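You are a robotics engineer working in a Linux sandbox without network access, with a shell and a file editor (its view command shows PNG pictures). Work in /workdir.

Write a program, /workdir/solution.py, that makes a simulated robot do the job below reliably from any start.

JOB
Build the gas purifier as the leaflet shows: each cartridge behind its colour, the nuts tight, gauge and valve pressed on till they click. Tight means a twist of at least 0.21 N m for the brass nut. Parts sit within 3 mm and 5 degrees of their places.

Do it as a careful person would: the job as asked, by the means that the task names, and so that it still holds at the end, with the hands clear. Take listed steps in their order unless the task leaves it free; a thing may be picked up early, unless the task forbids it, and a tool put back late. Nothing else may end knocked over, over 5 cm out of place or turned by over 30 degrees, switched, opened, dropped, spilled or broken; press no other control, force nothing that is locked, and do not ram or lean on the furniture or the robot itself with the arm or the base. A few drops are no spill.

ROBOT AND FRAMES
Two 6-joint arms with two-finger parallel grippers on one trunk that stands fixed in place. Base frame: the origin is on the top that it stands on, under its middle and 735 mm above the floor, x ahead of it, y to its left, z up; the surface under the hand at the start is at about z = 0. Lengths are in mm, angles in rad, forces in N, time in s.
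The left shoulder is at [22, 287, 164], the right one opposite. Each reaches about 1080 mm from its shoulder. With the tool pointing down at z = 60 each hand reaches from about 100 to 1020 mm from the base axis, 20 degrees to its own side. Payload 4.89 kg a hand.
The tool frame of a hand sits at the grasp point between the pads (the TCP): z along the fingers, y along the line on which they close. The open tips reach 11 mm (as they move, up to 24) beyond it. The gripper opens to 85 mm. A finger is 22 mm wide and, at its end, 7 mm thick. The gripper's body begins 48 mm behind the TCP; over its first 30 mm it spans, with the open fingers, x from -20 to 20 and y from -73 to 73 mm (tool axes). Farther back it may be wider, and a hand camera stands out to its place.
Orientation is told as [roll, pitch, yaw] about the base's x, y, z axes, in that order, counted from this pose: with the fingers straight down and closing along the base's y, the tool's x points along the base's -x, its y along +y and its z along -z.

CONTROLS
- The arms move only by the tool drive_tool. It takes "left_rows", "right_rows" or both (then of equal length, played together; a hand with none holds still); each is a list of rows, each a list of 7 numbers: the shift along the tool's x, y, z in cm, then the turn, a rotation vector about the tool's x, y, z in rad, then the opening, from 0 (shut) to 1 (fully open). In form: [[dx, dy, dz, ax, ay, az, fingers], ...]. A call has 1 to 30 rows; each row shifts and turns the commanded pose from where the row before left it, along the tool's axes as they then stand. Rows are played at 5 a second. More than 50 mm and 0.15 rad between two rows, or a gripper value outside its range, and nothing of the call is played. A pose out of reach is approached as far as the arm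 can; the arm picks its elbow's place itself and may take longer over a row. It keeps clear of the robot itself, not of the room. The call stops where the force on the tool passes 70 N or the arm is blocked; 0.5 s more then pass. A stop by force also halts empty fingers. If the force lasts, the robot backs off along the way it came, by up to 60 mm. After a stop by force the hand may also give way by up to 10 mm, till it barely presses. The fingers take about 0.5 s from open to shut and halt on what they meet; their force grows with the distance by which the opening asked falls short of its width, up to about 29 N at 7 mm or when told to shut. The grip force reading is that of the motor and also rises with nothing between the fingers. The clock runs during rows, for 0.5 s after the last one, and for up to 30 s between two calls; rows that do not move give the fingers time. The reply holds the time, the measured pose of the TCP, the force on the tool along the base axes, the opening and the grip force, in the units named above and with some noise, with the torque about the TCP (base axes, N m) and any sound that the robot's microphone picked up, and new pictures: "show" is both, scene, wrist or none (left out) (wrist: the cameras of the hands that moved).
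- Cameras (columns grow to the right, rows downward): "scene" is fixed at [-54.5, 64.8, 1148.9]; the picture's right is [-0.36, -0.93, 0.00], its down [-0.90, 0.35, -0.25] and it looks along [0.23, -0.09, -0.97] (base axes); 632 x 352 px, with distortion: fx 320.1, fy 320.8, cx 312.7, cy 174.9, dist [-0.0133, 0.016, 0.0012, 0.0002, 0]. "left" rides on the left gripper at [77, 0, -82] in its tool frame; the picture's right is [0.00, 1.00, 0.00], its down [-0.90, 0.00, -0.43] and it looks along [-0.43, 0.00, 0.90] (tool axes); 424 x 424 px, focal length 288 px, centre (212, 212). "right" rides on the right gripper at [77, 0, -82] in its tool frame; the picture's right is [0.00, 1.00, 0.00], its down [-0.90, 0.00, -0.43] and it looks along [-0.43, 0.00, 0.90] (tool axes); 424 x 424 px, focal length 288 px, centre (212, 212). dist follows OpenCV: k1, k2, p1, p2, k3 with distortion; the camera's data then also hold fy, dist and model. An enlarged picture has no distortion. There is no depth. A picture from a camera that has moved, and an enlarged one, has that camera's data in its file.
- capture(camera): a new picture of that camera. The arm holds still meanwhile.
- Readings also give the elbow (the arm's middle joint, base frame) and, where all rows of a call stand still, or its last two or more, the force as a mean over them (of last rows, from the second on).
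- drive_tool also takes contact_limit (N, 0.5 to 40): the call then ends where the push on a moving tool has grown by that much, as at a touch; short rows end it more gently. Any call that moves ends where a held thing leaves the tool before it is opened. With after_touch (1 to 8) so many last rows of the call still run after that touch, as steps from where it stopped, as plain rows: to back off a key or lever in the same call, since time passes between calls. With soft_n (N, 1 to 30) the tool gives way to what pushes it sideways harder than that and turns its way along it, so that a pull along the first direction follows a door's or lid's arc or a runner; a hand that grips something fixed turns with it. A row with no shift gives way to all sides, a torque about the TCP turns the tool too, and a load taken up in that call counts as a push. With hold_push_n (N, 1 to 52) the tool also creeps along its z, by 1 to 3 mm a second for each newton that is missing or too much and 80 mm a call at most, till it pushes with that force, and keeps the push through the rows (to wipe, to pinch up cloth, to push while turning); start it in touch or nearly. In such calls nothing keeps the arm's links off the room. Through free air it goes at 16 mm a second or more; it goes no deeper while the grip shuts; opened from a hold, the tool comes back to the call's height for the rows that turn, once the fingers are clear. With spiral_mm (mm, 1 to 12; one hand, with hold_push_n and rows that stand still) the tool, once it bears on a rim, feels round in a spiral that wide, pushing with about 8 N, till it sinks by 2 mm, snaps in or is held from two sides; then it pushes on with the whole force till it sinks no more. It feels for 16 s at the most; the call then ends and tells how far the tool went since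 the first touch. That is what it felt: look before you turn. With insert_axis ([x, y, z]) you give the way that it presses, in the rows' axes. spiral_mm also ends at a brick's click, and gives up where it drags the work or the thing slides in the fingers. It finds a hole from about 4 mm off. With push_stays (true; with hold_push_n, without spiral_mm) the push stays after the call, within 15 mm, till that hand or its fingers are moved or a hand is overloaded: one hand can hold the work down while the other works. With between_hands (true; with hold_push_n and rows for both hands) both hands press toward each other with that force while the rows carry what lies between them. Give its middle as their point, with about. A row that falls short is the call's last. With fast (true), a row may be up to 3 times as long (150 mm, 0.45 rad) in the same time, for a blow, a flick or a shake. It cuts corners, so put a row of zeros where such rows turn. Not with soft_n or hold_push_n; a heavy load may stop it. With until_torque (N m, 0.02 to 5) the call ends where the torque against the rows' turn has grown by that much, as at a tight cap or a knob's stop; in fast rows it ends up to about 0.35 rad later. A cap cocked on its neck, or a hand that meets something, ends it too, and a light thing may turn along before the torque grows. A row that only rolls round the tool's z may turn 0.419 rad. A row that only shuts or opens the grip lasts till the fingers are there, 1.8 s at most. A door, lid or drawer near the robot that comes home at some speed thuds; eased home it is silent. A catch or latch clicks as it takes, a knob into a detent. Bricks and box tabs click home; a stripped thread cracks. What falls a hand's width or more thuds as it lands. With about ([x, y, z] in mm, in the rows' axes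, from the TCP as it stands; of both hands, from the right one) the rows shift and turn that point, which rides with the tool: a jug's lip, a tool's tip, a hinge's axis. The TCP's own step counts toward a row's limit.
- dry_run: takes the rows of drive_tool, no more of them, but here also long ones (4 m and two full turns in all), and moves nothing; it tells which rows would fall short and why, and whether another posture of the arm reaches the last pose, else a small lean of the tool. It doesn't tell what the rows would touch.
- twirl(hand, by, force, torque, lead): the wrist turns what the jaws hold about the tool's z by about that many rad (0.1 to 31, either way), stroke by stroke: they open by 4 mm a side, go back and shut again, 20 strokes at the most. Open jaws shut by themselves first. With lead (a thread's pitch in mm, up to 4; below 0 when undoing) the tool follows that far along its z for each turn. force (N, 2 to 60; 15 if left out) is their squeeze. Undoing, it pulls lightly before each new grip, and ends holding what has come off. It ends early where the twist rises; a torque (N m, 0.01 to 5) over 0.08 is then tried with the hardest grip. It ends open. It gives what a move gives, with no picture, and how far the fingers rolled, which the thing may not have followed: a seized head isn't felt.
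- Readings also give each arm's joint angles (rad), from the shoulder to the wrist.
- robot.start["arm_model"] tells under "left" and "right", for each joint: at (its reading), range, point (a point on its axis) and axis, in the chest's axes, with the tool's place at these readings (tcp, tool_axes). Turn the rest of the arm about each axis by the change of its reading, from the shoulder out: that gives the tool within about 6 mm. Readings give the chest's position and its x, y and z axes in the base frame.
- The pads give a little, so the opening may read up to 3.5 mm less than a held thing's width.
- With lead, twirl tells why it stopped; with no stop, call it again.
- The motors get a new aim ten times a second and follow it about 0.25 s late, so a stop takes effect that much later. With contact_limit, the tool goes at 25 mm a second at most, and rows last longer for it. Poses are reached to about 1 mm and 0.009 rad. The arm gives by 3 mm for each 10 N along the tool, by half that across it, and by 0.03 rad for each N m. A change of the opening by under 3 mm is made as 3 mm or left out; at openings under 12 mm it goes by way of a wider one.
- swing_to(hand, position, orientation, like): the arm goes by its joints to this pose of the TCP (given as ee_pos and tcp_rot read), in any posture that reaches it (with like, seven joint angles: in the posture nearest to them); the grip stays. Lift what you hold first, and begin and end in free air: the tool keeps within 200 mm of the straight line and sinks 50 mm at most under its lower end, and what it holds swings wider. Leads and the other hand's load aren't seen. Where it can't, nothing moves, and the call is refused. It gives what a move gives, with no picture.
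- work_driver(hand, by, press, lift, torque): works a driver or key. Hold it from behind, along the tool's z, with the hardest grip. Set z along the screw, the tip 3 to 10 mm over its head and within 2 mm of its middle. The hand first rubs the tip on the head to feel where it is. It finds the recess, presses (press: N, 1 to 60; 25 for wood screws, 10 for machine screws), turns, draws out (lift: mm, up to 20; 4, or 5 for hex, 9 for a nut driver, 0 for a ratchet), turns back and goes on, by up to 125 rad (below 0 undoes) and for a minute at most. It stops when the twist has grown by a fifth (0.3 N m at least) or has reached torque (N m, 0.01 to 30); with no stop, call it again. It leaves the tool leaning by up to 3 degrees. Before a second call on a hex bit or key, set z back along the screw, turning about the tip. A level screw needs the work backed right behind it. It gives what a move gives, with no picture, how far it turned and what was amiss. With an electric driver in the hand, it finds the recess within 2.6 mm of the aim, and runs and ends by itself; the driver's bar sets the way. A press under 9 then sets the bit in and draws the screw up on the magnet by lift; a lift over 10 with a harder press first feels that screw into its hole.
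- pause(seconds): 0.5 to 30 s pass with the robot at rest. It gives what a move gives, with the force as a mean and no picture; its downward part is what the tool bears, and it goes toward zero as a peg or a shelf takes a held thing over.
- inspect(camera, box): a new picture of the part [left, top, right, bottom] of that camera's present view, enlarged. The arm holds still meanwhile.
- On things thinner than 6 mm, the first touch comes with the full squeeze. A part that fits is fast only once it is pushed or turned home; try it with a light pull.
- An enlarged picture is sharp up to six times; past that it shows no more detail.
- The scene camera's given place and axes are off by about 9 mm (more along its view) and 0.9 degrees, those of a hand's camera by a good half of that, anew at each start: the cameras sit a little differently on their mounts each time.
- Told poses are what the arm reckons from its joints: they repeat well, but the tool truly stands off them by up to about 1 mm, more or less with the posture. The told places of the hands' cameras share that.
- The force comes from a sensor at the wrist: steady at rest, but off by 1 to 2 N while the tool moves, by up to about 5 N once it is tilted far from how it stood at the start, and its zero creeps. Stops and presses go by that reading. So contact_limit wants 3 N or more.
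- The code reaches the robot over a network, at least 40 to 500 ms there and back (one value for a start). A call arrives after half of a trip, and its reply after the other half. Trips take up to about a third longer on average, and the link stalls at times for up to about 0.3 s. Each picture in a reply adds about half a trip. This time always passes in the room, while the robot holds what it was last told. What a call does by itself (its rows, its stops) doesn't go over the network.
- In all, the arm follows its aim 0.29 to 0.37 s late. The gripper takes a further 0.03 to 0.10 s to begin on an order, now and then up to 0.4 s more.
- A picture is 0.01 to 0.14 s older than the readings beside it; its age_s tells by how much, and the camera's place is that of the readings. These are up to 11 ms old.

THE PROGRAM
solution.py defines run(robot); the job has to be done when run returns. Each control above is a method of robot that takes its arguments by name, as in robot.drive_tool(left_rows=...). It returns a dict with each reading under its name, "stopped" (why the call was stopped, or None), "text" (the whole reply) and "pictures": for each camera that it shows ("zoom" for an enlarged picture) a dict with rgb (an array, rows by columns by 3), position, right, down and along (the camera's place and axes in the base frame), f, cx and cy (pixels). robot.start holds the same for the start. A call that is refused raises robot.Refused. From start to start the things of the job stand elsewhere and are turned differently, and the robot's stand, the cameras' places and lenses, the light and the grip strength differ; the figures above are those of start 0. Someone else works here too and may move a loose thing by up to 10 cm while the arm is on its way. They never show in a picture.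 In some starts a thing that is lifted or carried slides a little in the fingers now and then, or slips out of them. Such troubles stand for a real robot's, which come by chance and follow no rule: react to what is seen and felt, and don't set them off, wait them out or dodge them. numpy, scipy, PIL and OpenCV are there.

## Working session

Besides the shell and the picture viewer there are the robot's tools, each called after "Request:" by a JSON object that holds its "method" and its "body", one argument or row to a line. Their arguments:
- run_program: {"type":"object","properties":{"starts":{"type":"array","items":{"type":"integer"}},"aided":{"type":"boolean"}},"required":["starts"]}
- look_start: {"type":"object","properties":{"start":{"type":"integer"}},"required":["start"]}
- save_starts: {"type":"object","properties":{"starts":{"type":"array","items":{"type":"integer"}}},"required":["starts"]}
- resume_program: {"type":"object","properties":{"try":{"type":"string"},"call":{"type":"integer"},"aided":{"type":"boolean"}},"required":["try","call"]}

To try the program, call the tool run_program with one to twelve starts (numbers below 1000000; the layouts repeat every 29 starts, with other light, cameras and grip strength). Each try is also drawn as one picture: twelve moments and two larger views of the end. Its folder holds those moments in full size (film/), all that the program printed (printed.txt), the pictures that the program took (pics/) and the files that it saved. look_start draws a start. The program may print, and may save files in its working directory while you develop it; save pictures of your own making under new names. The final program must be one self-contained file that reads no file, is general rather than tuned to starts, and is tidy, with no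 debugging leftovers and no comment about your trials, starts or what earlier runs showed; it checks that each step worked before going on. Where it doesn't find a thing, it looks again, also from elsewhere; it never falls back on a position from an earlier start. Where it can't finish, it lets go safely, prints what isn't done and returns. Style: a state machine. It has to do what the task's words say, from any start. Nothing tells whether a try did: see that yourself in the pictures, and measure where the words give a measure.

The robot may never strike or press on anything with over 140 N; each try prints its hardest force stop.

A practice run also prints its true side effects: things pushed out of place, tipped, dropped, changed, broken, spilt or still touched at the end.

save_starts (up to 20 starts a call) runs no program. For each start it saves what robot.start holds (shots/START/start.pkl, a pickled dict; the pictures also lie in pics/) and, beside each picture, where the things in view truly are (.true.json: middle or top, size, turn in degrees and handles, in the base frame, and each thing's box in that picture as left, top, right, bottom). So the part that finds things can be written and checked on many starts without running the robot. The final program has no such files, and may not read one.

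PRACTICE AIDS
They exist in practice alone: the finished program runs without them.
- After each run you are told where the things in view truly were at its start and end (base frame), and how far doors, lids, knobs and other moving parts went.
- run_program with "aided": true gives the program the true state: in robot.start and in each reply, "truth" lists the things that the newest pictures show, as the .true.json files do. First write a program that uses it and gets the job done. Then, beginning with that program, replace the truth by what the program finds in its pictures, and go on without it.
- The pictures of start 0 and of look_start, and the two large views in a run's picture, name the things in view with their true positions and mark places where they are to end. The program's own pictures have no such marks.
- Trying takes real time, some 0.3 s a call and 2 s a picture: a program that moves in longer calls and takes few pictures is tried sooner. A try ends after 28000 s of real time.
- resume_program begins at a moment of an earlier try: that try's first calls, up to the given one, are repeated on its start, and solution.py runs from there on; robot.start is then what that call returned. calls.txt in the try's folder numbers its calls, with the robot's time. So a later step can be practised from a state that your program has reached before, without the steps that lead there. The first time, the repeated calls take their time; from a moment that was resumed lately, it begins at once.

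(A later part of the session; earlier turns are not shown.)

```bash
cd /workdir && cat src/f_cell.py src/e_motion.py
```

```text
# ---------------------------------------------------------------- the work cell

PICTURE_SIZE, FOCAL = 424, 288.0
OVER_LEAFLETS = 280.0
PARKING_ANGLES = (0.55, 0.0, -0.55, 0.3, -0.3, -1.1, -1.6, 1.1)


def high_pose(inward, lean=0.0, sway=0.0):
    """Joints that hold the hand high over the table, with the arm turned `inward`."""
    return np.array([inward, 0.0, 1.05, 1.05 + lean, np.pi / 2 - sway, 0.0])


def parked(inward):
    """Joints that hold the whole arm up and out of the other one's way."""
    return np.array([inward, 0.0, 0.5, 0.5, np.pi / 2, 0.0])


class Cell:
    """The robot and what is known of the things round it."""

    def __init__(self, robot):
        self.robot, self.readings = robot, robot.start
        self.arms = {hand: Arm(self, hand) for hand in HANDS}
        self.floor = OVER_LEAFLETS
        self.manifold, self.boards = None, []
        self.loose, self.fitted, self.lost, self.look_alikes = [], [], [], []
        self.work_places, self.outposts, self.surroundings = [], [], None
        self.bare_table = None
        self.random = np.random.default_rng(1)

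    def call(self, control, **arguments):
        try:
            reply = getattr(self.robot, control)(**arguments)
        except self.robot.Refused as refusal:
            raise Trouble(f"{control} was refused: {refusal}") from refusal
        if "left_ee_pos" in reply:
            self.readings = reply
        return reply

    def fixed(self):
        return self.boards + ([] if self.manifold is None else self.manifold.solids) + self.fitted

    def obstacles(self, ignore=()):
        things = self.fixed() + self.loose + self.lost + self.look_alikes + [self.surroundings]
        return [thing for thing in things if thing is not None and thing not in ignore]

    @contextmanager
    def supposing(self, part, moved=None):
        """For a moment, takes it that the part were moved there, or gone."""
        loose = self.loose
        self.loose = [other for other in loose if other is not part] + ([moved] if moved else [])
        try:
            yield
        finally:
            self.loose = loose

    def missing(self):
        """The kinds of the parts whose places are not known."""
        kinds = list(ALL_PARTS)
        for part in self.loose + self.fitted:
            kinds.remove(part.kind)
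        return kinds

    def lose(self, part):
        """Notes that a part is not where it was; its last place is still kept clear."""
        self.loose = [other for other in self.loose if other is not part]
        self.lost.append(part)

    def add_found(self, part):
        alike = [other for other in self.lost if other.kind is part.kind]
        if alike:
            self.lost.remove(min(alike, key=lambda other: flat_distance(other.middle, part.middle)))
        self.loose.append(part)
        self.widen_work_area([part.middle])

    def recheck(self, view):
        """Gives up the loose parts that this view would show well, but does not."""
        for part in list(self.loose):
            usable = view.without(in_front_of(view, part, self.fixed() + self.loose))
            _, score, shown = best_shift(view, usable, part, 8)
            if score < NO_LIKENESS and min(shown, likeness_in(view, usable, part, NO_SHIFT)[1][0]) > 0.5:
                self.lose(part)

    def sight_missing(self, views, dismissed, grid, least):
        return sight_parts(views, self.missing(), self.loose + self.look_alikes + dismissed, self.fixed(), grid, least)

    def widen_work_area(self, places):
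        """Lets the hands come down round these places, but not on the way to one that lies far out."""
        for place in places:
            far_out = self.surroundings and self.surroundings.distance(place) < 0
            (self.outposts if far_out else self.work_places).append(place)
        feet = [arm.kinematics.foot for arm in self.arms.values()]
        self.surroundings = Surroundings(self.work_places, feet, self.outposts)

    def map_bare_table(self, views):
        """Notes, for each place on the table, how far it is from anything that is not bare table."""
        bare, seen = 0.0, 0.3
        for view in views:
            pixels = view.project(WORK_GRID)
            usable = view.sample(view.without(self.fixed() + self.loose), pixels)
            bare, seen = bare + usable * view.sample(view.colour("table"), pixels), seen + usable
        known = np.any([part.distance(WORK_GRID) < 25 for part in self.loose] + [bare > 0.6 * seen], 0)
        self.bare_table = GRID_STEP * ndimage.distance_transform_edt(known)

    # -- looking

    def look(self, arm, points=None):
        """A new view from this hand, enlarged round `points` if they are given."""
        if points is None:
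            picture = self.call("capture", camera=arm.name)["pictures"][arm.name]
        else:
            local = ((points - arm.position) @ arm.axes - CAMERA_PLACE) @ CAMERA_AXES
            pixels = np.clip(PICTURE_SIZE / 2 + FOCAL * local[:, :2] / np.maximum(local[:, 2:], 20), 0, PICTURE_SIZE)
            half = int(np.clip(np.ptp(pixels, axis=0).max() / 2 + 24, 36, PICTURE_SIZE / 2))
            x, y = np.clip((pixels.min(0) + pixels.max(0)) / 2, half, PICTURE_SIZE - half).astype(int).tolist()
            picture = self.call("inspect", camera=arm.name, box=[x - half, y - half, x + half, y + half])
            picture = picture["pictures"]["zoom"]
        return View(picture, arm, self.robot_balls(arm))

    def robot_balls(self, arm):
        """All of the robot that may show in this hand's pictures; only fingers can hide a held part."""
        own, other = (a.kinematics.balls(a.joints, hand_balls(a.opening)) for a in (arm, self.arms[OTHER[arm.name]]))
        fingers = own.pop("hand") + [0, 0, 0, 1.0]
        rest = NO_LOAD if arm.held else np.vstack([*own.values(), *other.values(), MAST_BALLS])
        return np.vstack([fingers, rest + [0, 0, 0, 7.0]])

    def vantages(self, arm, target, distances, earlier, front=None):
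        """Joints from which the camera has a free sight of `target`, the least like the earlier views first.

        The camera stays over the work area; with `front`, on that side of the target."""
        count, draw = 500, self.random.uniform
        axes = np.array([tool_axes(*pair) for pair in zip(draw(-np.pi, np.pi, count), draw(-0.8, 0.6, count))])
        aims = unit(np.column_stack([draw(-0.15, 0.15, count), draw(-0.3, 0.0, count), np.ones(count)]))
        sights = np.einsum("nij,nj->ni", axes, aims @ CAMERA_AXES.T)
        ranges = draw(*distances, count)
        cameras = target - ranges[:, None] * sights
        joints = arm.kinematics.inverse(cameras - axes @ CAMERA_PLACE, axes)
        if front is not None:
            joints[sights @ front > -0.45] = np.nan
        joints[self.surroundings.distance(cameras * [1, 1, 0]) < -100] = np.nan
        free = arm.clearance(joints, floor=OVER_PARTS) > 15
        joints, axes, sights, ranges = joints[free], axes[free], sights[free], ranges[free]
        if not len(joints):
            return joints
        steps = np.arange(20, max(distances[0], 270), 10)
        lines = target - steps[:, None] * sights[:, None]
        own, other = arm.kinematics.balls(joints, NO_LOAD), self.arms[OTHER[arm.name]]
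        links = np.concatenate([own["post"], own["shoulder"], own["upper"]], 1)
        things = [thing for thing in self.fixed() + self.loose + MAST if thing.distance(target) > 0]
        things.append(Balls(np.vstack(list(other.kinematics.balls(other.joints, NO_LOAD).values()))))
        gaps = np.minimum(np.min([thing.distance(lines) for thing in things], 0) + 15,
                          (np.linalg.norm(lines[:, :, None] - links[:, None, :, :3], axis=-1)
                           - links[:, None, :, 3]).min(2))
        novelty = np.ones(len(joints))
        for view in earlier:
            if view.arm is arm:
                novelty = np.minimum(novelty, np.linalg.norm(sights - unit(target - view.place), axis=1)
                                     + 0.3 * np.linalg.norm(axes[..., 1] - view.tool_axes[:, 1], axis=1)
                                     + np.maximum(np.linalg.norm(target - view.place) - distances[1], 0) / 300)
        merit = (novelty + 0.04 * np.minimum(gaps.min(1), 25) - ranges / 1000
                 - 0.03 * np.abs(joints - arm.joints).max(1))
        order = np.argsort(-merit)
        return joints[order[gaps.min(1)[order] > 15]]

    def go_to_see(self, arm, target, distances, earlier, front=None):
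        """Brings the hand's camera to a new place from which `target` shows; False if there is none."""
        self.park(self.arms[OTHER[arm.name]])
        for joints in self.vantages(arm, target, distances, earlier, front)[:3]:
            if arm.route(joints) is not None:
                arm.travel(joints)
                return True
        return False

    def reach(self, arm, joints):
        """Takes the arm to these joints, with the other one parked to let it; False if it cannot."""
        other = self.arms[OTHER[arm.name]]
        for parking in self.parkings(other):
            if arm.route(joints, other_joints=parking) is not None:
                self.park(other, parking)
                arm.travel(joints)
                return True
        return False

    def parkings(self, arm):
        """The parked postures that the arm can get to, the nearest first."""
        now = arm.joints[0]
        for inward in [now] + [angle for angle in PARKING_ANGLES if abs(angle - now) > 0.1]:
            if np.abs(arm.joints - parked(inward)).max() < 0.05 or arm.route(parked(inward)) is not None:
                yield parked(inward)

    def park(self, arm, joints=None):
        joints = next(self.parkings(arm), None) if joints is None else joints
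        if joints is None:
            raise Trouble(f"the {arm.name} arm cannot get out of the way")
        if np.abs(arm.joints - joints).max() > 0.05:
            arm.travel(joints)


# ---------------------------------------------------------------- moving

NO_LOAD = np.zeros((0, 4))
LINK_HULL = {"post": 6.0, "shoulder": 22.0, "upper": 28.0, "fore": 16.0, "wrist": 6.0, "hand": 0.0}
JAW_HULL = 22.0
ROW_SHIFT, ROW_TURN, ROWS_PER_CALL = 45.0, 0.14, 30
TRAVEL_ROOM = 20.0
OVER_PARTS = 112.0
TOUCH = 5.0


def pose_line(position, axes, to_position, to_axes, count):
    """`count` poses on the straight way from one pose to another, the last included."""
    share = np.arange(1, count + 1)[:, None] / count
    return position + share * (to_position - position), axes @ turn(share * rotvec_of(axes.T @ to_axes))


def riding_balls(opening, held=None):
    """The hand, and the part that it holds, as balls in the tool frame."""
    return np.vstack([hand_balls(opening), NO_LOAD if held is None else held.balls()])


class Arm:
    """One arm: its latest readings, the part that it holds (in the tool frame), and its moves."""

    def __init__(self, cell, name):
        self.cell, self.name = cell, name
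        start = cell.robot.start
        self.kinematics = Kinematics(start["arm_model"][name], start["chest position"])
        self.asked_opening = FULL_OPENING
        self.held = None
        self.mount_error = np.zeros(6)
        self.turning_range = [-np.pi, np.pi]

    def reading(self, key):
        return np.array(self.cell.readings[f"{self.name}_{key}"], float)

    @property
    def position(self):
        return self.reading("ee_pos")

    @property
    def axes(self):
        return Rotation.from_euler("xyz", self.reading("tcp_rot")).as_matrix() @ DOWN

    @property
    def joints(self):
        return self.reading("joint angles")[ARM_JOINTS]

    @property
    def opening(self):
        return float(np.clip(self.reading("opening"), 0, FULL_OPENING))

    def grips(self, kind):
        return -4.0 < self.opening - 2 * kind.radius < 2.0

    def carried(self):
        """The held part in the base frame."""
        return self.held.out_of(self.position, self.axes)

    def riding_balls(self):
        return riding_balls(self.opening, self.held)

    def hull(self, joints, riding):
        """The arm's groups of balls, grown to the size with which the links meet things."""
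        groups = self.kinematics.balls(joints, riding)
        return {name: balls + [0, 0, 0, LINK_HULL[name]] for name, balls in groups.items()}

    def clearance(self, joints, riding=None, ignore=(), other_joints=None, floor=0.0):
        """Room left round the arm at each of these joint readings; below zero is a collision.

        With no `floor`, the fingers and what they hold may come down to the table."""
        joints, riding = np.atleast_2d(joints), self.riding_balls() if riding is None else riding
        room = np.full(len(joints), -np.inf)
        valid = (joints[:, 0] > self.turning_range[0]) & (joints[:, 0] < self.turning_range[1])
        if not valid.any():
            return room
        groups = self.hull(joints[valid], riding)
        other = self.cell.arms[OTHER[self.name]]
        partner = other.hull(other.joints if other_joints is None else other_joints, other.riding_balls())
        things = MAST + FURNITURE + [Balls(np.vstack(list(partner.values())))] + self.cell.obstacles(ignore)
        post, upper, fore, wrist, hand = (groups[name] for name in ("post", "upper", "fore", "wrist", "hand"))
        trunk = np.concatenate([post, groups["shoulder"], upper[:, :10]], 1)
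        low = np.concatenate([fore, wrist, hand[:, :BULKY_BALLS if floor is None else None]], 1)
        gaps = [least_gap(things, [upper[:, 3:], fore[:, :6], fore[:, 6:], wrist, hand[:, :4], hand[:, 4:]]),
                (low[..., 2] - low[..., 3]).min(1) - max(floor or 0.0, self.cell.floor)]
        # The robot knows these gaps exactly, so a few millimetres are as good as ample room.
        for exact in (least_gap(things, [groups["shoulder"], upper[:, :3]]), mutual_gap(fore[:, 4:], post),
                      mutual_gap(np.concatenate([wrist, hand[:, :4], hand[:, HAND_BALLS:]], 1), trunk),
                      mutual_gap(hand[:, 4:HAND_BALLS], trunk) - JAW_HULL):
            gaps.append(5.0 * exact)
        room[valid] = np.min(gaps, 0)
        return room

    # -- planning

    def straight(self, joints, position, axes=None):
        """The joints along a straight move of the tool from where `joints` put it."""
        start, start_axes = self.kinematics.forward(joints)
        axes = start_axes if axes is None else axes
        count = max(np.linalg.norm(position - start) / 15, np.linalg.norm(rotvec_of(start_axes.T @ axes)) / 0.1)
        return self.kinematics.inverse(*pose_line(start, start_axes, position, axes, int(count) + 1))

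    def sweep(self, joints, goal):
        count = int(np.abs((goal - joints) * [3.0, 2.5, 2.0, 1.2, 1.0, 0.6]).max() / 0.06) + 1
        return np.linspace(joints, goal, count + 1)[1:]

    def route_over(self, start, goal, height, via=None):
        """Up to `height`, across by the joints (by way of `via`), and down to the goal."""
        ends = []
        for joints in (start, goal):
            position = self.kinematics.forward(joints)[0]
            rise = self.straight(joints, at_height(position, height)) if position[2] < height - 1 else NO_LOAD
            if np.isnan(rise).any():
                return None
            ends.append(np.array([joints, *rise]))
        stops = [ends[0][-1], ends[1][-1]] if via is None else [ends[0][-1], via, ends[1][-1]]
        legs = [ends[0][1:]] + [self.sweep(a, b) for a, b in zip(stops, stops[1:])] + [ends[1][-2::-1]]
        return [leg for leg in legs if len(leg)]

    def can_turn(self, start, goal, ignore):
        """Whether the shoulder, which nothing can lift, passes over everything as the first joint turns."""
        joints = np.linspace([start, 0, 0, 0, 0, 0], [goal, 0, 0, 0, 0, 0], 20)
        balls = self.hull(joints, NO_LOAD)["shoulder"]
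        room = np.min([(thing.distance(balls[..., :3]) - balls[..., 3]).min(1)
                       for thing in FURNITURE + self.cell.obstacles(ignore)], 0)
        return room.min() > min(room[0] - 0.3, 0.0)

    def route(self, goal, start=None, **around):
        """The lowest way to the goal that passes over all loose parts with room to spare, or None.

        It comes as legs of joint readings. Room may be short only while leaving or arriving."""
        start = self.joints if start is None else start
        if self.clearance(goal, **around)[0] < 0 or not self.can_turn(start[0], goal[0], around.get("ignore", ())):
            return None
        riding = around.get("riding", self.riding_balls())
        hang = max((riding[:, 3] - riding[:, :3] @ self.kinematics.forward(q)[1][2]).max() for q in (start, goal))
        trials = [(OVER_PARTS + hang + more, None) for more in (0, 35, 70, 120, 190, 280, 380)] + [(0.0, None)]
        random = np.random.default_rng(0)
        for _ in range(40):
            via = (start + goal) / 2 + random.normal(0, [0.5, 0.35, 0.35, 0.0, 0.0, 0.5])
            via[3] = via[1] + via[2]
            inside = (via > self.kinematics.limits[:, 0] + 0.1) & (via < self.kinematics.limits[:, 1] - 0.1)
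            if inside.all() and self.kinematics.forward(via)[0][2] > OVER_PARTS + hang:
                trials.append((random.choice([0.0, 330.0, 420.0]), via))
        best, best_room, least = None, 3.0, min(self.clearance(start, **around)[0], 0.0)
        for height, via in trials:
            legs = self.route_over(start, goal, height, via)
            if legs is None:
                continue
            if self.clearance(np.vstack(legs)[3:-3:4], **around).min(initial=0.0) < least - 15:
                continue
            room = self.clearance(np.vstack([start, *legs]), **around)
            ends = np.minimum(np.maximum.accumulate(room), np.maximum.accumulate(room[::-1])[::-1])
            tightest = room[room < ends - 1.5].min(initial=np.inf)
            if tightest >= TRAVEL_ROOM:
                return legs
            if tightest > best_room:
                best, best_room = legs, tightest
        return best

    # -- driving

    def rows_through(self, positions, orientations):
        rows, position, axes = [], self.position, self.axes
        for to_position, to_axes in zip(positions, orientations):
            rows.append([*(axes.T @ (to_position - position) / 10), *rotvec_of(axes.T @ to_axes),
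                         self.asked_opening / FULL_OPENING])
            position, axes = to_position, to_axes
        return np.array(rows).tolist()

    def play(self, rows, **options):
        """Plays rows; gives the reply of the last call, or of the one that was stopped."""
        for first in range(0, len(rows), ROWS_PER_CALL):
            reply = self.cell.call("drive_tool", **{f"{self.name}_rows": rows[first:first + ROWS_PER_CALL]},
                                   **options)
            if self.held and self.asked_opening == 0 and not self.grips(self.held.kind):
                raise Trouble(f"the {self.held.kind.name} slipped out of the fingers")
            if reply["stopped"]:
                break
        return reply

    def follow(self, legs):
        positions, orientations = [self.position], [self.axes]
        for leg in legs:
            places, turns = self.kinematics.forward(leg)
            for k in range(len(leg)):
                if (k == len(leg) - 1 or np.linalg.norm(places[k + 1] - positions[-1]) > ROW_SHIFT
                        or np.linalg.norm(rotvec_of(orientations[-1].T @ turns[k + 1])) > ROW_TURN):
                    positions.append(places[k])
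                    orientations.append(turns[k])
        return self.play(self.rows_through(positions[1:], orientations[1:]))

    def travel(self, goal):
        """Goes to these joint readings by a free way."""
        for _ in range(3):
            start, legs = self.joints, self.route(goal)
            if legs is None:
                raise Trouble(f"the {self.name} arm finds no free way")
            stopped = self.follow(legs)["stopped"]
            if stopped:
                self.back_off(np.vstack([start, *legs]), "upper arm" in stopped)
                raise Trouble(f"the {self.name} arm was stopped: {stopped}")
            if np.abs(self.joints - goal).max() < 0.05:
                return
        raise Trouble(f"the {self.name} arm falls short of its aim")

    def back_off(self, path, for_good):
        """Goes back a little along the path on which the arm was stopped; `for_good`, it never turns so far again."""
        stop = self.joints
        reached = int(np.abs(path - stop).max(1).argmin())
        self.follow([path[max(reached - 12, 0):reached + 1][::-1]])
        if for_good and abs(stop[0] - self.joints[0]) > 0.05:
            self.turning_range[int(stop[0] > self.joints[0])] = (stop[0] + self.joints[0]) / 2

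    def move(self, position, axes=None, step=ROW_SHIFT, **options):
        """Moves the tool in a straight line, `step` mm a row at most."""
        axes = self.axes if axes is None else axes
        count = max(np.linalg.norm(position - self.position) / step,
                    np.linalg.norm(rotvec_of(self.axes.T @ axes)) / ROW_TURN)
        return self.play(self.rows_through(*pose_line(self.position, self.axes, position, axes, int(count) + 1)),
                         **options)

    def settle(self, position, axes, point=np.zeros(3)):
        """Moves to a pose and corrects it until this point of the tool frame is on its mark."""
        for _ in range(4):
            self.go(position, axes)
            miss = np.linalg.norm(self.position + self.axes @ point - position - axes @ point)
            if miss < 0.6 and np.linalg.norm(rotvec_of(axes.T @ self.axes)) < 0.012:
                return

    def go(self, position, axes=None):
        """A straight move through free air."""
        stopped = self.move(position, axes, 30.0)["stopped"]
        if stopped or np.linalg.norm(self.position - position) > 5:
            raise Trouble(f"the {self.name} arm did not reach its aim: {stopped or 'it fell short'}")

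    def feel(self, way, expected, beyond, step=1.5):
        """Moves along `way` until a touch, slowly near the `expected` distance; tells whether there was one."""
        gone = [step]
        while gone[-1] < expected + beyond:
            gone.append(gone[-1] + (5.0 if 10 < gone[-1] < expected - 15 else step))
        gone[-1] = max(expected + beyond, 0.0)
        rows = self.rows_through([self.position + far * way for far in gone], [self.axes] * len(gone))
        return bool(self.play(rows, contact_limit=TOUCH)["stopped"])

    def push(self, force, **options):
        """Pushes straight down with this force; gives the reply."""
        return self.play(self.rows_through([self.position] * 10, [self.axes] * 10), hold_push_n=force, **options)

    def free_roll(self, most):
        """How far the tool can roll about its own z, up to `most`, which tells the way."""
        rolls = np.linspace(0, most, 9)
        joints = self.joints + rolls[1:, None] * np.eye(6)[5]
        free = (np.abs(joints[:, 5]) < self.kinematics.limits[5, 1] - 0.1) & (
            self.clearance(joints, hand_balls(self.opening), floor=None) > 0)
        return float(rolls[np.argmin(np.append(free, False))])

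    def roll(self, angle, **options):
        count = int(abs(angle) / 0.2) + 1
        return self.play([[0.0] * 5 + [angle / count, self.asked_opening / FULL_OPENING]] * count, **options)

    def set_opening(self, opening):
        self.asked_opening = float(np.clip(opening, 0, FULL_OPENING))
        return self.play([[0.0] * 6 + [self.asked_opening / FULL_OPENING]])
```

```bash
cd /workdir && cat src/d1_manifold.py src/d2_boards.py src/b_space.py
```

```text
# ---------------------------------------------------------------- the manifold

# Its own frame: the origin is on the table under the middle rod, x toward its back, y toward the gauge.
BLOCK_FRONT, BLOCK_BACK, BLOCK_SIDE, BLOCK_TOP = -88.0, 40.0, 124.0, 30.0
ROD_RADIUS, ROD_TOP = 4.0, 155.0
RODS = ((0.0, 80.0), (0.0, 0.0), (0.0, -80.0))
BOSS_RADIUS, BOSS_TOP = 18.0, 42.0
PORT_AHEAD, PORT_SIDE, PORT_RADIUS, PORT_TOP = -64.0, 40.0, 4.5, 51.0
GAUGE_PORT, RELIEF_PORT = (PORT_AHEAD, PORT_SIDE), (PORT_AHEAD, -PORT_SIDE)
HEX_RADIUS, HEX_TOP = 10.2, 38.4
LABEL_COLOURS = ("blue", "orange", "black")


def manifold_edges(eye):
    corners = np.array([[BLOCK_FRONT, -BLOCK_SIDE, BLOCK_TOP], [BLOCK_BACK, -BLOCK_SIDE, BLOCK_TOP],
                        [BLOCK_BACK, BLOCK_SIDE, BLOCK_TOP], [BLOCK_FRONT, BLOCK_SIDE, BLOCK_TOP]])
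    pieces = []
    for start, end in zip(corners, np.roll(corners, -1, 0)):
        edge = line_edges(start, end, unit(np.cross(end - start, UP)), LIGHTER)
        pieces += [edge.where(facing(edge, eye) > 0.1),
                   line_edges(start, end, edge.outward[0], ANY_STEP).where(facing(edge, eye) < -0.02)]
    for _, y in RODS:
        for z, inside in ((BOSS_TOP, LIGHTER), (BLOCK_TOP, -LIGHTER)):
            ring = ring_edges(np.array([0.0, y, z]), UP, BOSS_RADIUS, inside)
            pieces.append(ring.where(facing(ring, eye) > 0.15))
        pieces.append(flank_edges(np.array([0.0, y, BOSS_TOP + 5]), UP, ROD_TOP - BOSS_TOP - 20, ROD_RADIUS,
                                  eye, -LIGHTER))
    for y in (-PORT_SIDE, PORT_SIDE):
        corners = [np.array([PORT_AHEAD, y, 0.0]) + HEX_RADIUS * heading(k * np.pi / 3) for k in range(7)]
        for start, end in zip(corners, corners[1:]):
            outward = unit(np.cross(end - start, UP))
            z = BLOCK_TOP if outward @ (eye - start) > 0 else HEX_TOP
            edge = line_edges(start + z * UP, end + z * UP, outward, YELLOWER, 2.5)
            pieces.append(edge.where(~hidden_by(edge, eye, np.array([PORT_AHEAD, y, HEX_TOP]), UP,
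                                                PORT_TOP - HEX_TOP + 1, PORT_RADIUS + 1)))
    return Edges.join(pieces)


def level_pose(values):
    """The pose of an upright thing from x, y, yaw and, if given, its height over the table."""
    return np.array([values[0], values[1], values[3] if len(values) > 3 else 0.0]), yawed(values[2])


def spot_manifold(view):
    """The manifold's x, y and yaw from its pair of brass ports, and how well its edges agree."""
    count, _, stats, centres = cv2.connectedComponentsWithStats(
        ((view.colour("brass") > 75) & view.open).astype(np.uint8))
    spots = view.on_level(centres[1:], HEX_TOP + 2)
    ports = [spot for spot, area in zip(spots, stats[1:, cv2.CC_STAT_AREA])
             if 100 < area * view.pixel_size(spot) ** 2 < 900]
    best, best_share = None, 0.0
    for gauge_port in ports:
        for valve_port in ports:
            if abs(flat_distance(gauge_port, valve_port) - 2 * PORT_SIDE) < 8:
                side = gauge_port - valve_port
                yaw = np.arctan2(-side[0], side[1])
                start = np.array([*((gauge_port + valve_port) / 2 - PORT_AHEAD * heading(yaw))[:2], yaw])
                values, share = fit_pose([(view, view.open)], manifold_edges, level_pose, start,
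                                         np.array([5.0, 5.0, 0.05]), (5, 3, 2))
                shown = view.sample(view.open, view.project(
                    level_pose(values)[0] + manifold_edges(1e3 * UP).points @ yawed(values[2]).T)[None]).mean()
                if share * min(1.0, shown / 0.7) > best_share:
                    best, best_share = values, share * min(1.0, shown / 0.7)
    return best, best_share


class Manifold:
    """Where the manifold stands, for each hand as that hand reckons."""

    def __init__(self, values):
        self.by_hand = {hand: np.append(values[:3], 0.0) for hand in HANDS}
        self.views = []
        self.stand_at(values)

    def stand_at(self, values):
        """Sets up its solids: the block, the lugs and hose nipples on its ends, the rods, ports and their collars."""
        self.values = np.array(values[:3], float)
        self.block = [self.box([BLOCK_FRONT, -BLOCK_SIDE, 0], [BLOCK_BACK, BLOCK_SIDE, BLOCK_TOP]),
                      self.box([-38, -BLOCK_SIDE - 22, 0], [32, BLOCK_SIDE + 22, 24])]
        self.pins, self.collars = {}, {}
        for spot in (*RODS, GAUGE_PORT, RELIEF_PORT):
            place, rod = self.point([*spot, 0]), spot in RODS
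            self.pins[spot] = Post(place, ROD_RADIUS, ROD_TOP) if rod else Post(place, PORT_RADIUS, PORT_TOP)
            self.collars[spot] = Post(place, BOSS_RADIUS, BOSS_TOP) if rod else Post(place, HEX_RADIUS, HEX_TOP)
        self.fittings = [*self.pins.values(), *self.collars.values()]
        self.solids = self.block + self.fittings

    @property
    def yaw(self):
        return self.values[2]

    def point(self, local, hand=None):
        place, axes = level_pose(self.values if hand is None else self.by_hand[hand])
        return place + np.asarray(local, float) @ axes.T

    def box(self, low, high):
        low, high = np.array(low, float), np.array(high, float)
        return Box(self.point((low + high) / 2), yawed(self.yaw), (high - low) / 2)

    def envelope(self):
        return self.box([BLOCK_FRONT, -BLOCK_SIDE, 0], [BLOCK_BACK, BLOCK_SIDE, ROD_TOP])

    def add_view(self, view):
        """Keeps a view for the calibration if the manifold shows well in it."""
        values, share = spot_manifold(view)
        if share < 0.5 or flat_distance(values, self.values) > 40:
            values, share = fit_pose([(view, view.open)], manifold_edges, level_pose, self.by_hand[view.arm.name],
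                                     np.array([8.0, 8.0, 0.02, 4.0]), (12, 8, 5, 3, 2))
        if share >= 0.5:
            self.views.append((view, values))
        return share >= 0.5

    def calibrate(self, arms):
        """Solves for the manifold's pose and for how both cameras sit on their mounts."""
        spread = np.array([1e3, 1e3, 10.0] + [4.0, 4.0, 4.0, 0.007, 0.007, 0.007, 0.8, 0.8, 0.002, 0.6] * 2)
        start = np.concatenate([self.values, np.zeros(20)])
        values, poses = start, [pose for _, pose in self.views]

        def of_hand(v, hand):
            own = v[3 + 10 * HANDS.index(hand):][:10]
            return own[:6], np.append(v[:3], 0.0) + own[6:]

        for reach in (4, 3, 2):
            sightings = []
            for (view, _), pose in zip(self.views, poses):
                place, axes = level_pose(pose)
                sightings.append(sight_edges(view, manifold_edges((view.place - place) @ axes), place, axes, reach))

            def misfit(v):
                parts = []
                for s in sightings:
                    error, pose = of_hand(v, s.view.arm.name)
                    parts.append(s.misfit(*level_pose(pose), error) * s.weights)
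                return np.concatenate(parts)

            values = robust_fit(misfit, values, lambda v: 1.5 * (v - start) / spread, 30.0 if reach == 4 else 1.5)
            values = robust_fit(misfit, values, lambda v: 1.5 * (v - start) / spread, 1.0)
            for hand in HANDS:
                arms[hand].mount_error, self.by_hand[hand] = of_hand(values, hand)
            for view, _ in self.views:
                view.refresh()
            poses = [self.by_hand[view.arm.name] for view, _ in self.views]
        self.stand_at(values)
        self.views = [(view, pose) for (view, _), pose in zip(self.views, poses)]
        return float(np.median(np.abs(misfit(values))))

    def read_labels(self):
        """The colour on the front of the block before each rod, or None while that is in doubt."""
        total, weight = np.zeros((2, len(RODS), len(LABEL_COLOURS)))
        for view, _ in self.views:
            for k, (_, side) in enumerate(RODS):
                points = self.point([[BLOCK_FRONT, side + y, z] for y in range(-32, 33, 4) for z in (10, 15, 20)],
                                    view.arm.name)
                squareness = unit(points[0] - view.place) @ heading(self.yaw)
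                if squareness > 0.2:
                    pixels = view.project(points)[None]
                    shown = squareness * view.sample(view.open, pixels)[0]
                    red, _, blue = view.sample(view.tones(), pixels)[0].T
                    tint = (red - blue) / (red + blue + 0.1)
                    total[k] += [shown @ step_up(-tint, 0.08, 0.2), shown @ step_up(tint, 0.08, 0.2),
                                 shown @ step_up(np.abs(tint), 0.2, 0.08)]
                    weight[k] += shown.sum()
        shares = total / (weight + 5)
        ranked = sorted(permutations(range(3)), key=lambda order: -shares[range(3), order].sum())
        if shares[range(3), ranked[0]].sum() - shares[range(3), ranked[1]].sum() < 0.4:
            return None
        return [LABEL_COLOURS[k] for k in ranked[0]]


# ---------------------------------------------------------------- leaflets

def features(view):
    if "features" not in view.cache:
        grey = cv2.cvtColor(np.clip(view.tones() * 220, 0, 255).astype(np.uint8), cv2.COLOR_RGB2GRAY)
        keys, descriptors = cv2.SIFT_create(contrastThreshold=0.015, sigma=1.2).detectAndCompute(
            grey, view.open.astype(np.uint8))
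        rays = unit(view.rays(np.array([key.pt for key in keys]).reshape(-1, 2) - 0.25))
        view.cache["features"] = rays.astype(np.float32), descriptors
    return view.cache["features"]


def raised_points(views):
    """Points well above the table, triangulated from the features that two views share."""
    points = [np.zeros((0, 3))]
    for k, first in enumerate(views):
        for second in views[:k]:
            base = (second.place - first.place).astype(np.float32)
            (rays_a, marks_a), (rays_b, marks_b) = features(first), features(second)
            if np.linalg.norm(base) < 60 or min(len(rays_a), len(rays_b)) < 2:
                continue
            cosine = rays_a @ rays_b.T
            sine2 = np.maximum(1 - cosine ** 2, 1e-6)
            depth_a = ((rays_a @ base)[:, None] - cosine * (rays_b @ base)) / sine2
            z = float(first.place[2]) + depth_a * rays_a[:, 2:]
            off_plane = np.abs(unit(np.cross(base, rays_a)).astype(np.float32) @ rays_b.T)
            possible = (off_plane < 0.03) & (sine2 > 0.01) & (depth_a > 80) & (z > -30) & (z < 330)
            unlike = np.sqrt(np.maximum(dot(marks_a, marks_a)[:, None] - 2 * marks_a @ marks_b.T
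                                        + dot(marks_b, marks_b), 0))
            unlike = np.where(possible, unlike, 420.0)
            best, next_best = np.partition(unlike, 1, axis=1)[:, :2].T
            match = unlike.argmin(1)
            good = (best < 0.75 * next_best) & (unlike.argmin(0)[match] == np.arange(len(match)))
            points.append(first.place + depth_a[good, match[good]][:, None] * rays_a[good])
    points = np.vstack(points)
    return points[(points[:, 2] > 15) & (np.hypot(points[:, 0], points[:, 1]) < 1400)]


BOARD_WIDTH, BOARD_TOP, BOARD_SLOPE, BOARD_DEPTH = 420.0, 265.0, 0.51, 193.0


@dataclass(eq=False)
class Board:
    """A standing leaflet: `place` is the middle of its front edge, and it leans back along `yaw`."""
    place: np.ndarray
    yaw: float
    half_width: float

    def distance(self, p):
        x, y, z = np.moveaxis((p - self.place) @ yawed(self.yaw), -1, 0)
        back_slope = (BOARD_DEPTH - BOARD_SLOPE * BOARD_TOP) / BOARD_TOP
        section = np.max([(BOARD_SLOPE * z - x) / np.hypot(1, BOARD_SLOPE), z - BOARD_TOP,
                          (x - BOARD_DEPTH + back_slope * z) / np.hypot(1, back_slope)], 0)
        return corner_distance(section, np.abs(y) - self.half_width)

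    def corners(self):
        section = [(0.0, 0.0), (BOARD_SLOPE * BOARD_TOP, BOARD_TOP), (BOARD_DEPTH, 0.0)]
        local = [[x, side * self.half_width, z] for x, z in section for side in (-1, 1)]
        return self.place + np.array(local) @ yawed(self.yaw).T


def find_boards(points):
    """The leaning sheets in a cloud of points."""
    boards = []
    while len(points) > 30 and len(boards) < 3:
        most, best = 0, None
        for yaw in np.radians(np.arange(0, 360, 2)):
            x, y, z = (points @ yawed(yaw)).T
            counts, xs, ys = np.histogram2d(x - BOARD_SLOPE * z, y, (500, 150), [[-1500, 1500]] * 2,
                                            weights=np.minimum(z / 100, 1))
            counts = ndimage.uniform_filter(counts, (3, 21), mode="constant") * 63
            i, j = np.unravel_index(counts.argmax(), counts.shape)
            if counts[i, j] > most:
                most, best = counts[i, j], (yaw, xs[i] + 3, ys[j] + 10)
        if most < 25:
            break
        yaw, front, middle = best
        for _ in range(4):
            x, y, z = (points @ yawed(yaw)).T
            on = (np.abs(x - BOARD_SLOPE * z - front) < 12) & (np.abs(y - middle) < 235) & (z < BOARD_TOP + 15)
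            slope = np.polyfit(y[on], (x - BOARD_SLOPE * z)[on], 1)[0]
            yaw -= slope
            x, y, z = (points[on] @ yawed(yaw)).T
            front, (low, high) = np.median(x - BOARD_SLOPE * z), np.percentile(y, [0.7, 99.3])
            middle = (low + high) / 2
        unseen = max(0.0, BOARD_WIDTH - 35 - (high - low)) / 2
        board = Board(yawed(yaw) @ [front, middle, 0.0], yaw, BOARD_WIDTH / 2 + 4 + unseen)
        patches = np.unique(np.column_stack([y, z]) // 40, axis=0, return_counts=True)[1]
        spine = board.place + np.linspace([95.0, -190.0, 50.0], [95.0, 190.0, 50.0], 12) @ yawed(yaw).T
        if (z > 130).sum() < 30 or (patches > 1).sum() < 12 or any(b.distance(spine).min() < 0 for b in boards):
            break
        boards.append(board)
        points = points[(board.distance(points) > 40) & ~on]
    return boards


# ---------------------------------------------------------------- obstacles

def corner_distance(first, second):
    """Signed distance to a solid from the signed distances to two of its faces at right angles."""
    return np.hypot(np.maximum(first, 0), np.maximum(second, 0)) + np.minimum(np.maximum(first, second), 0)


@dataclass(eq=False)
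class Post:
    """An upright cylinder."""
    place: np.ndarray
    radius: float
    top: float

    def distance(self, p):
        side = np.hypot(p[..., 0] - self.place[0], p[..., 1] - self.place[1]) - self.radius
        over = p[..., 2] - self.top
        return corner_distance(side, over)

    def corners(self):
        return np.array([at_height(self.place, z) + 1.1 * self.radius * heading(k * np.pi / 4)
                         for k in range(8) for z in (0.0, self.top)])


@dataclass(eq=False)
class Bar:
    """A cylinder with round ends."""
    start: np.ndarray
    end: np.ndarray
    radius: float

    def distance(self, p):
        way = self.end - self.start
        share = np.clip((p - self.start) @ way / (way @ way), 0, 1)
        return np.linalg.norm(p - self.start - share[..., None] * way, axis=-1) - self.radius


@dataclass(eq=False)
class Box:
    centre: np.ndarray
    axes: np.ndarray
    half: np.ndarray

    def distance(self, p):
        beyond = np.abs((p - self.centre) @ self.axes) - self.half
        return np.linalg.norm(np.maximum(beyond, 0), axis=-1) + np.minimum(beyond.max(-1), 0)

    def corners(self):
        signs = np.array([[x, y, z] for x in (-1, 1) for y in (-1, 1) for z in (-1, 1)])
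        return self.centre + (signs * self.half) @ self.axes.T


@dataclass(eq=False)
class Balls:
    balls: np.ndarray

    def distance(self, p):
        flat = p.reshape(-1, 3)
        squares = (flat ** 2).sum(1)[:, None] - 2 * flat @ self.balls[:, :3].T + (self.balls[:, :3] ** 2).sum(1)
        return (np.sqrt(np.maximum(squares, 0)) - self.balls[:, 3]).min(1).reshape(p.shape[:-1])


class Surroundings:
    """All that lies well beyond the work places, the arms' feet and the outposts; other things may stand there."""
    HEIGHT = 265.0

    def __init__(self, places, feet, outposts):
        self.sides = ConvexHull([(place + margin * heading(k * np.pi / 6))[:2] for k in range(12)
                                 for group, margin in ((places, 195.0), (feet, 290.0)) for place in group]).equations
        self.outposts = list(outposts)

    def distance(self, p):
        side = -(p[..., :2] @ self.sides[:, :2].T + self.sides[:, 2]).max(-1)
        for place in self.outposts:
            side = np.maximum(side, 240.0 - np.hypot(p[..., 0] - place[0], p[..., 1] - place[1]))
        return corner_distance(side, p[..., 2] - self.HEIGHT)


FAR_ENOUGH = 40.0


def least_gap(things, groups):
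    """For each pose, the least gap between the things and these groups of balls [pose, ball, 4]."""
    centres = np.stack([balls[..., :3].mean(1) for balls in groups])
    sizes = np.stack([(np.linalg.norm(balls[..., :3] - centre[:, None], axis=-1) + balls[..., 3]).max(1)
                      for balls, centre in zip(groups, centres)])
    gaps = np.full(len(groups[0]), FAR_ENOUGH)
    for thing in things:
        for balls, near in zip(groups, thing.distance(centres) - sizes < gaps):
            if near.any():
                gaps[near] = np.minimum(gaps[near], (thing.distance(balls[near, :, :3]) - balls[near, :, 3]).min(1))
    return gaps


def mutual_gap(first, second):
    """For each pose, the least gap between two groups of balls."""
    a, b = first[..., :3], second[..., :3]
    squares = dot(a, a)[:, :, None] - 2 * a @ b.swapaxes(1, 2) + dot(b, b)[:, None]
    return (np.sqrt(np.maximum(squares, 0)) - first[:, :, None, 3] - second[:, None, :, 3]).min((1, 2))


MAST = [Post(np.zeros(2), 50.0, 100.0),
        Box(np.array([-20.0, 0.0, 107.0]), np.eye(3), np.array([104.0, 28.0, 14.0])),
        Bar(np.array([0.0, 0.0, 110.0]), np.array([-170.0, 0.0, 860.0]), 20.0),
        Box(np.array([-160.0, 0.0, 880.0]), np.eye(3), np.array([110.0, 100.0, 80.0]))]
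MAST_BALLS = np.vstack([balls_along(MAST[2].start, MAST[2].end, 22, 30), balls_along(20 * UP, 80 * UP, 56, 3),
                        balls_along(np.array([-105.0, 0.0, 107.0]), np.array([65.0, 0.0, 107.0]), 36, 8)])

# Behind the table on the left stand a higher bench and, farther out, tall furniture.
FURNITURE = [Box(np.array([-597.0, 1075.0, 0.0]), np.eye(3), np.array([500.0, 750.0, 190.0])),
             Box(np.array([-597.0, 1400.0, 0.0]), np.eye(3), np.array([500.0, 750.0, 1500.0]))]
```

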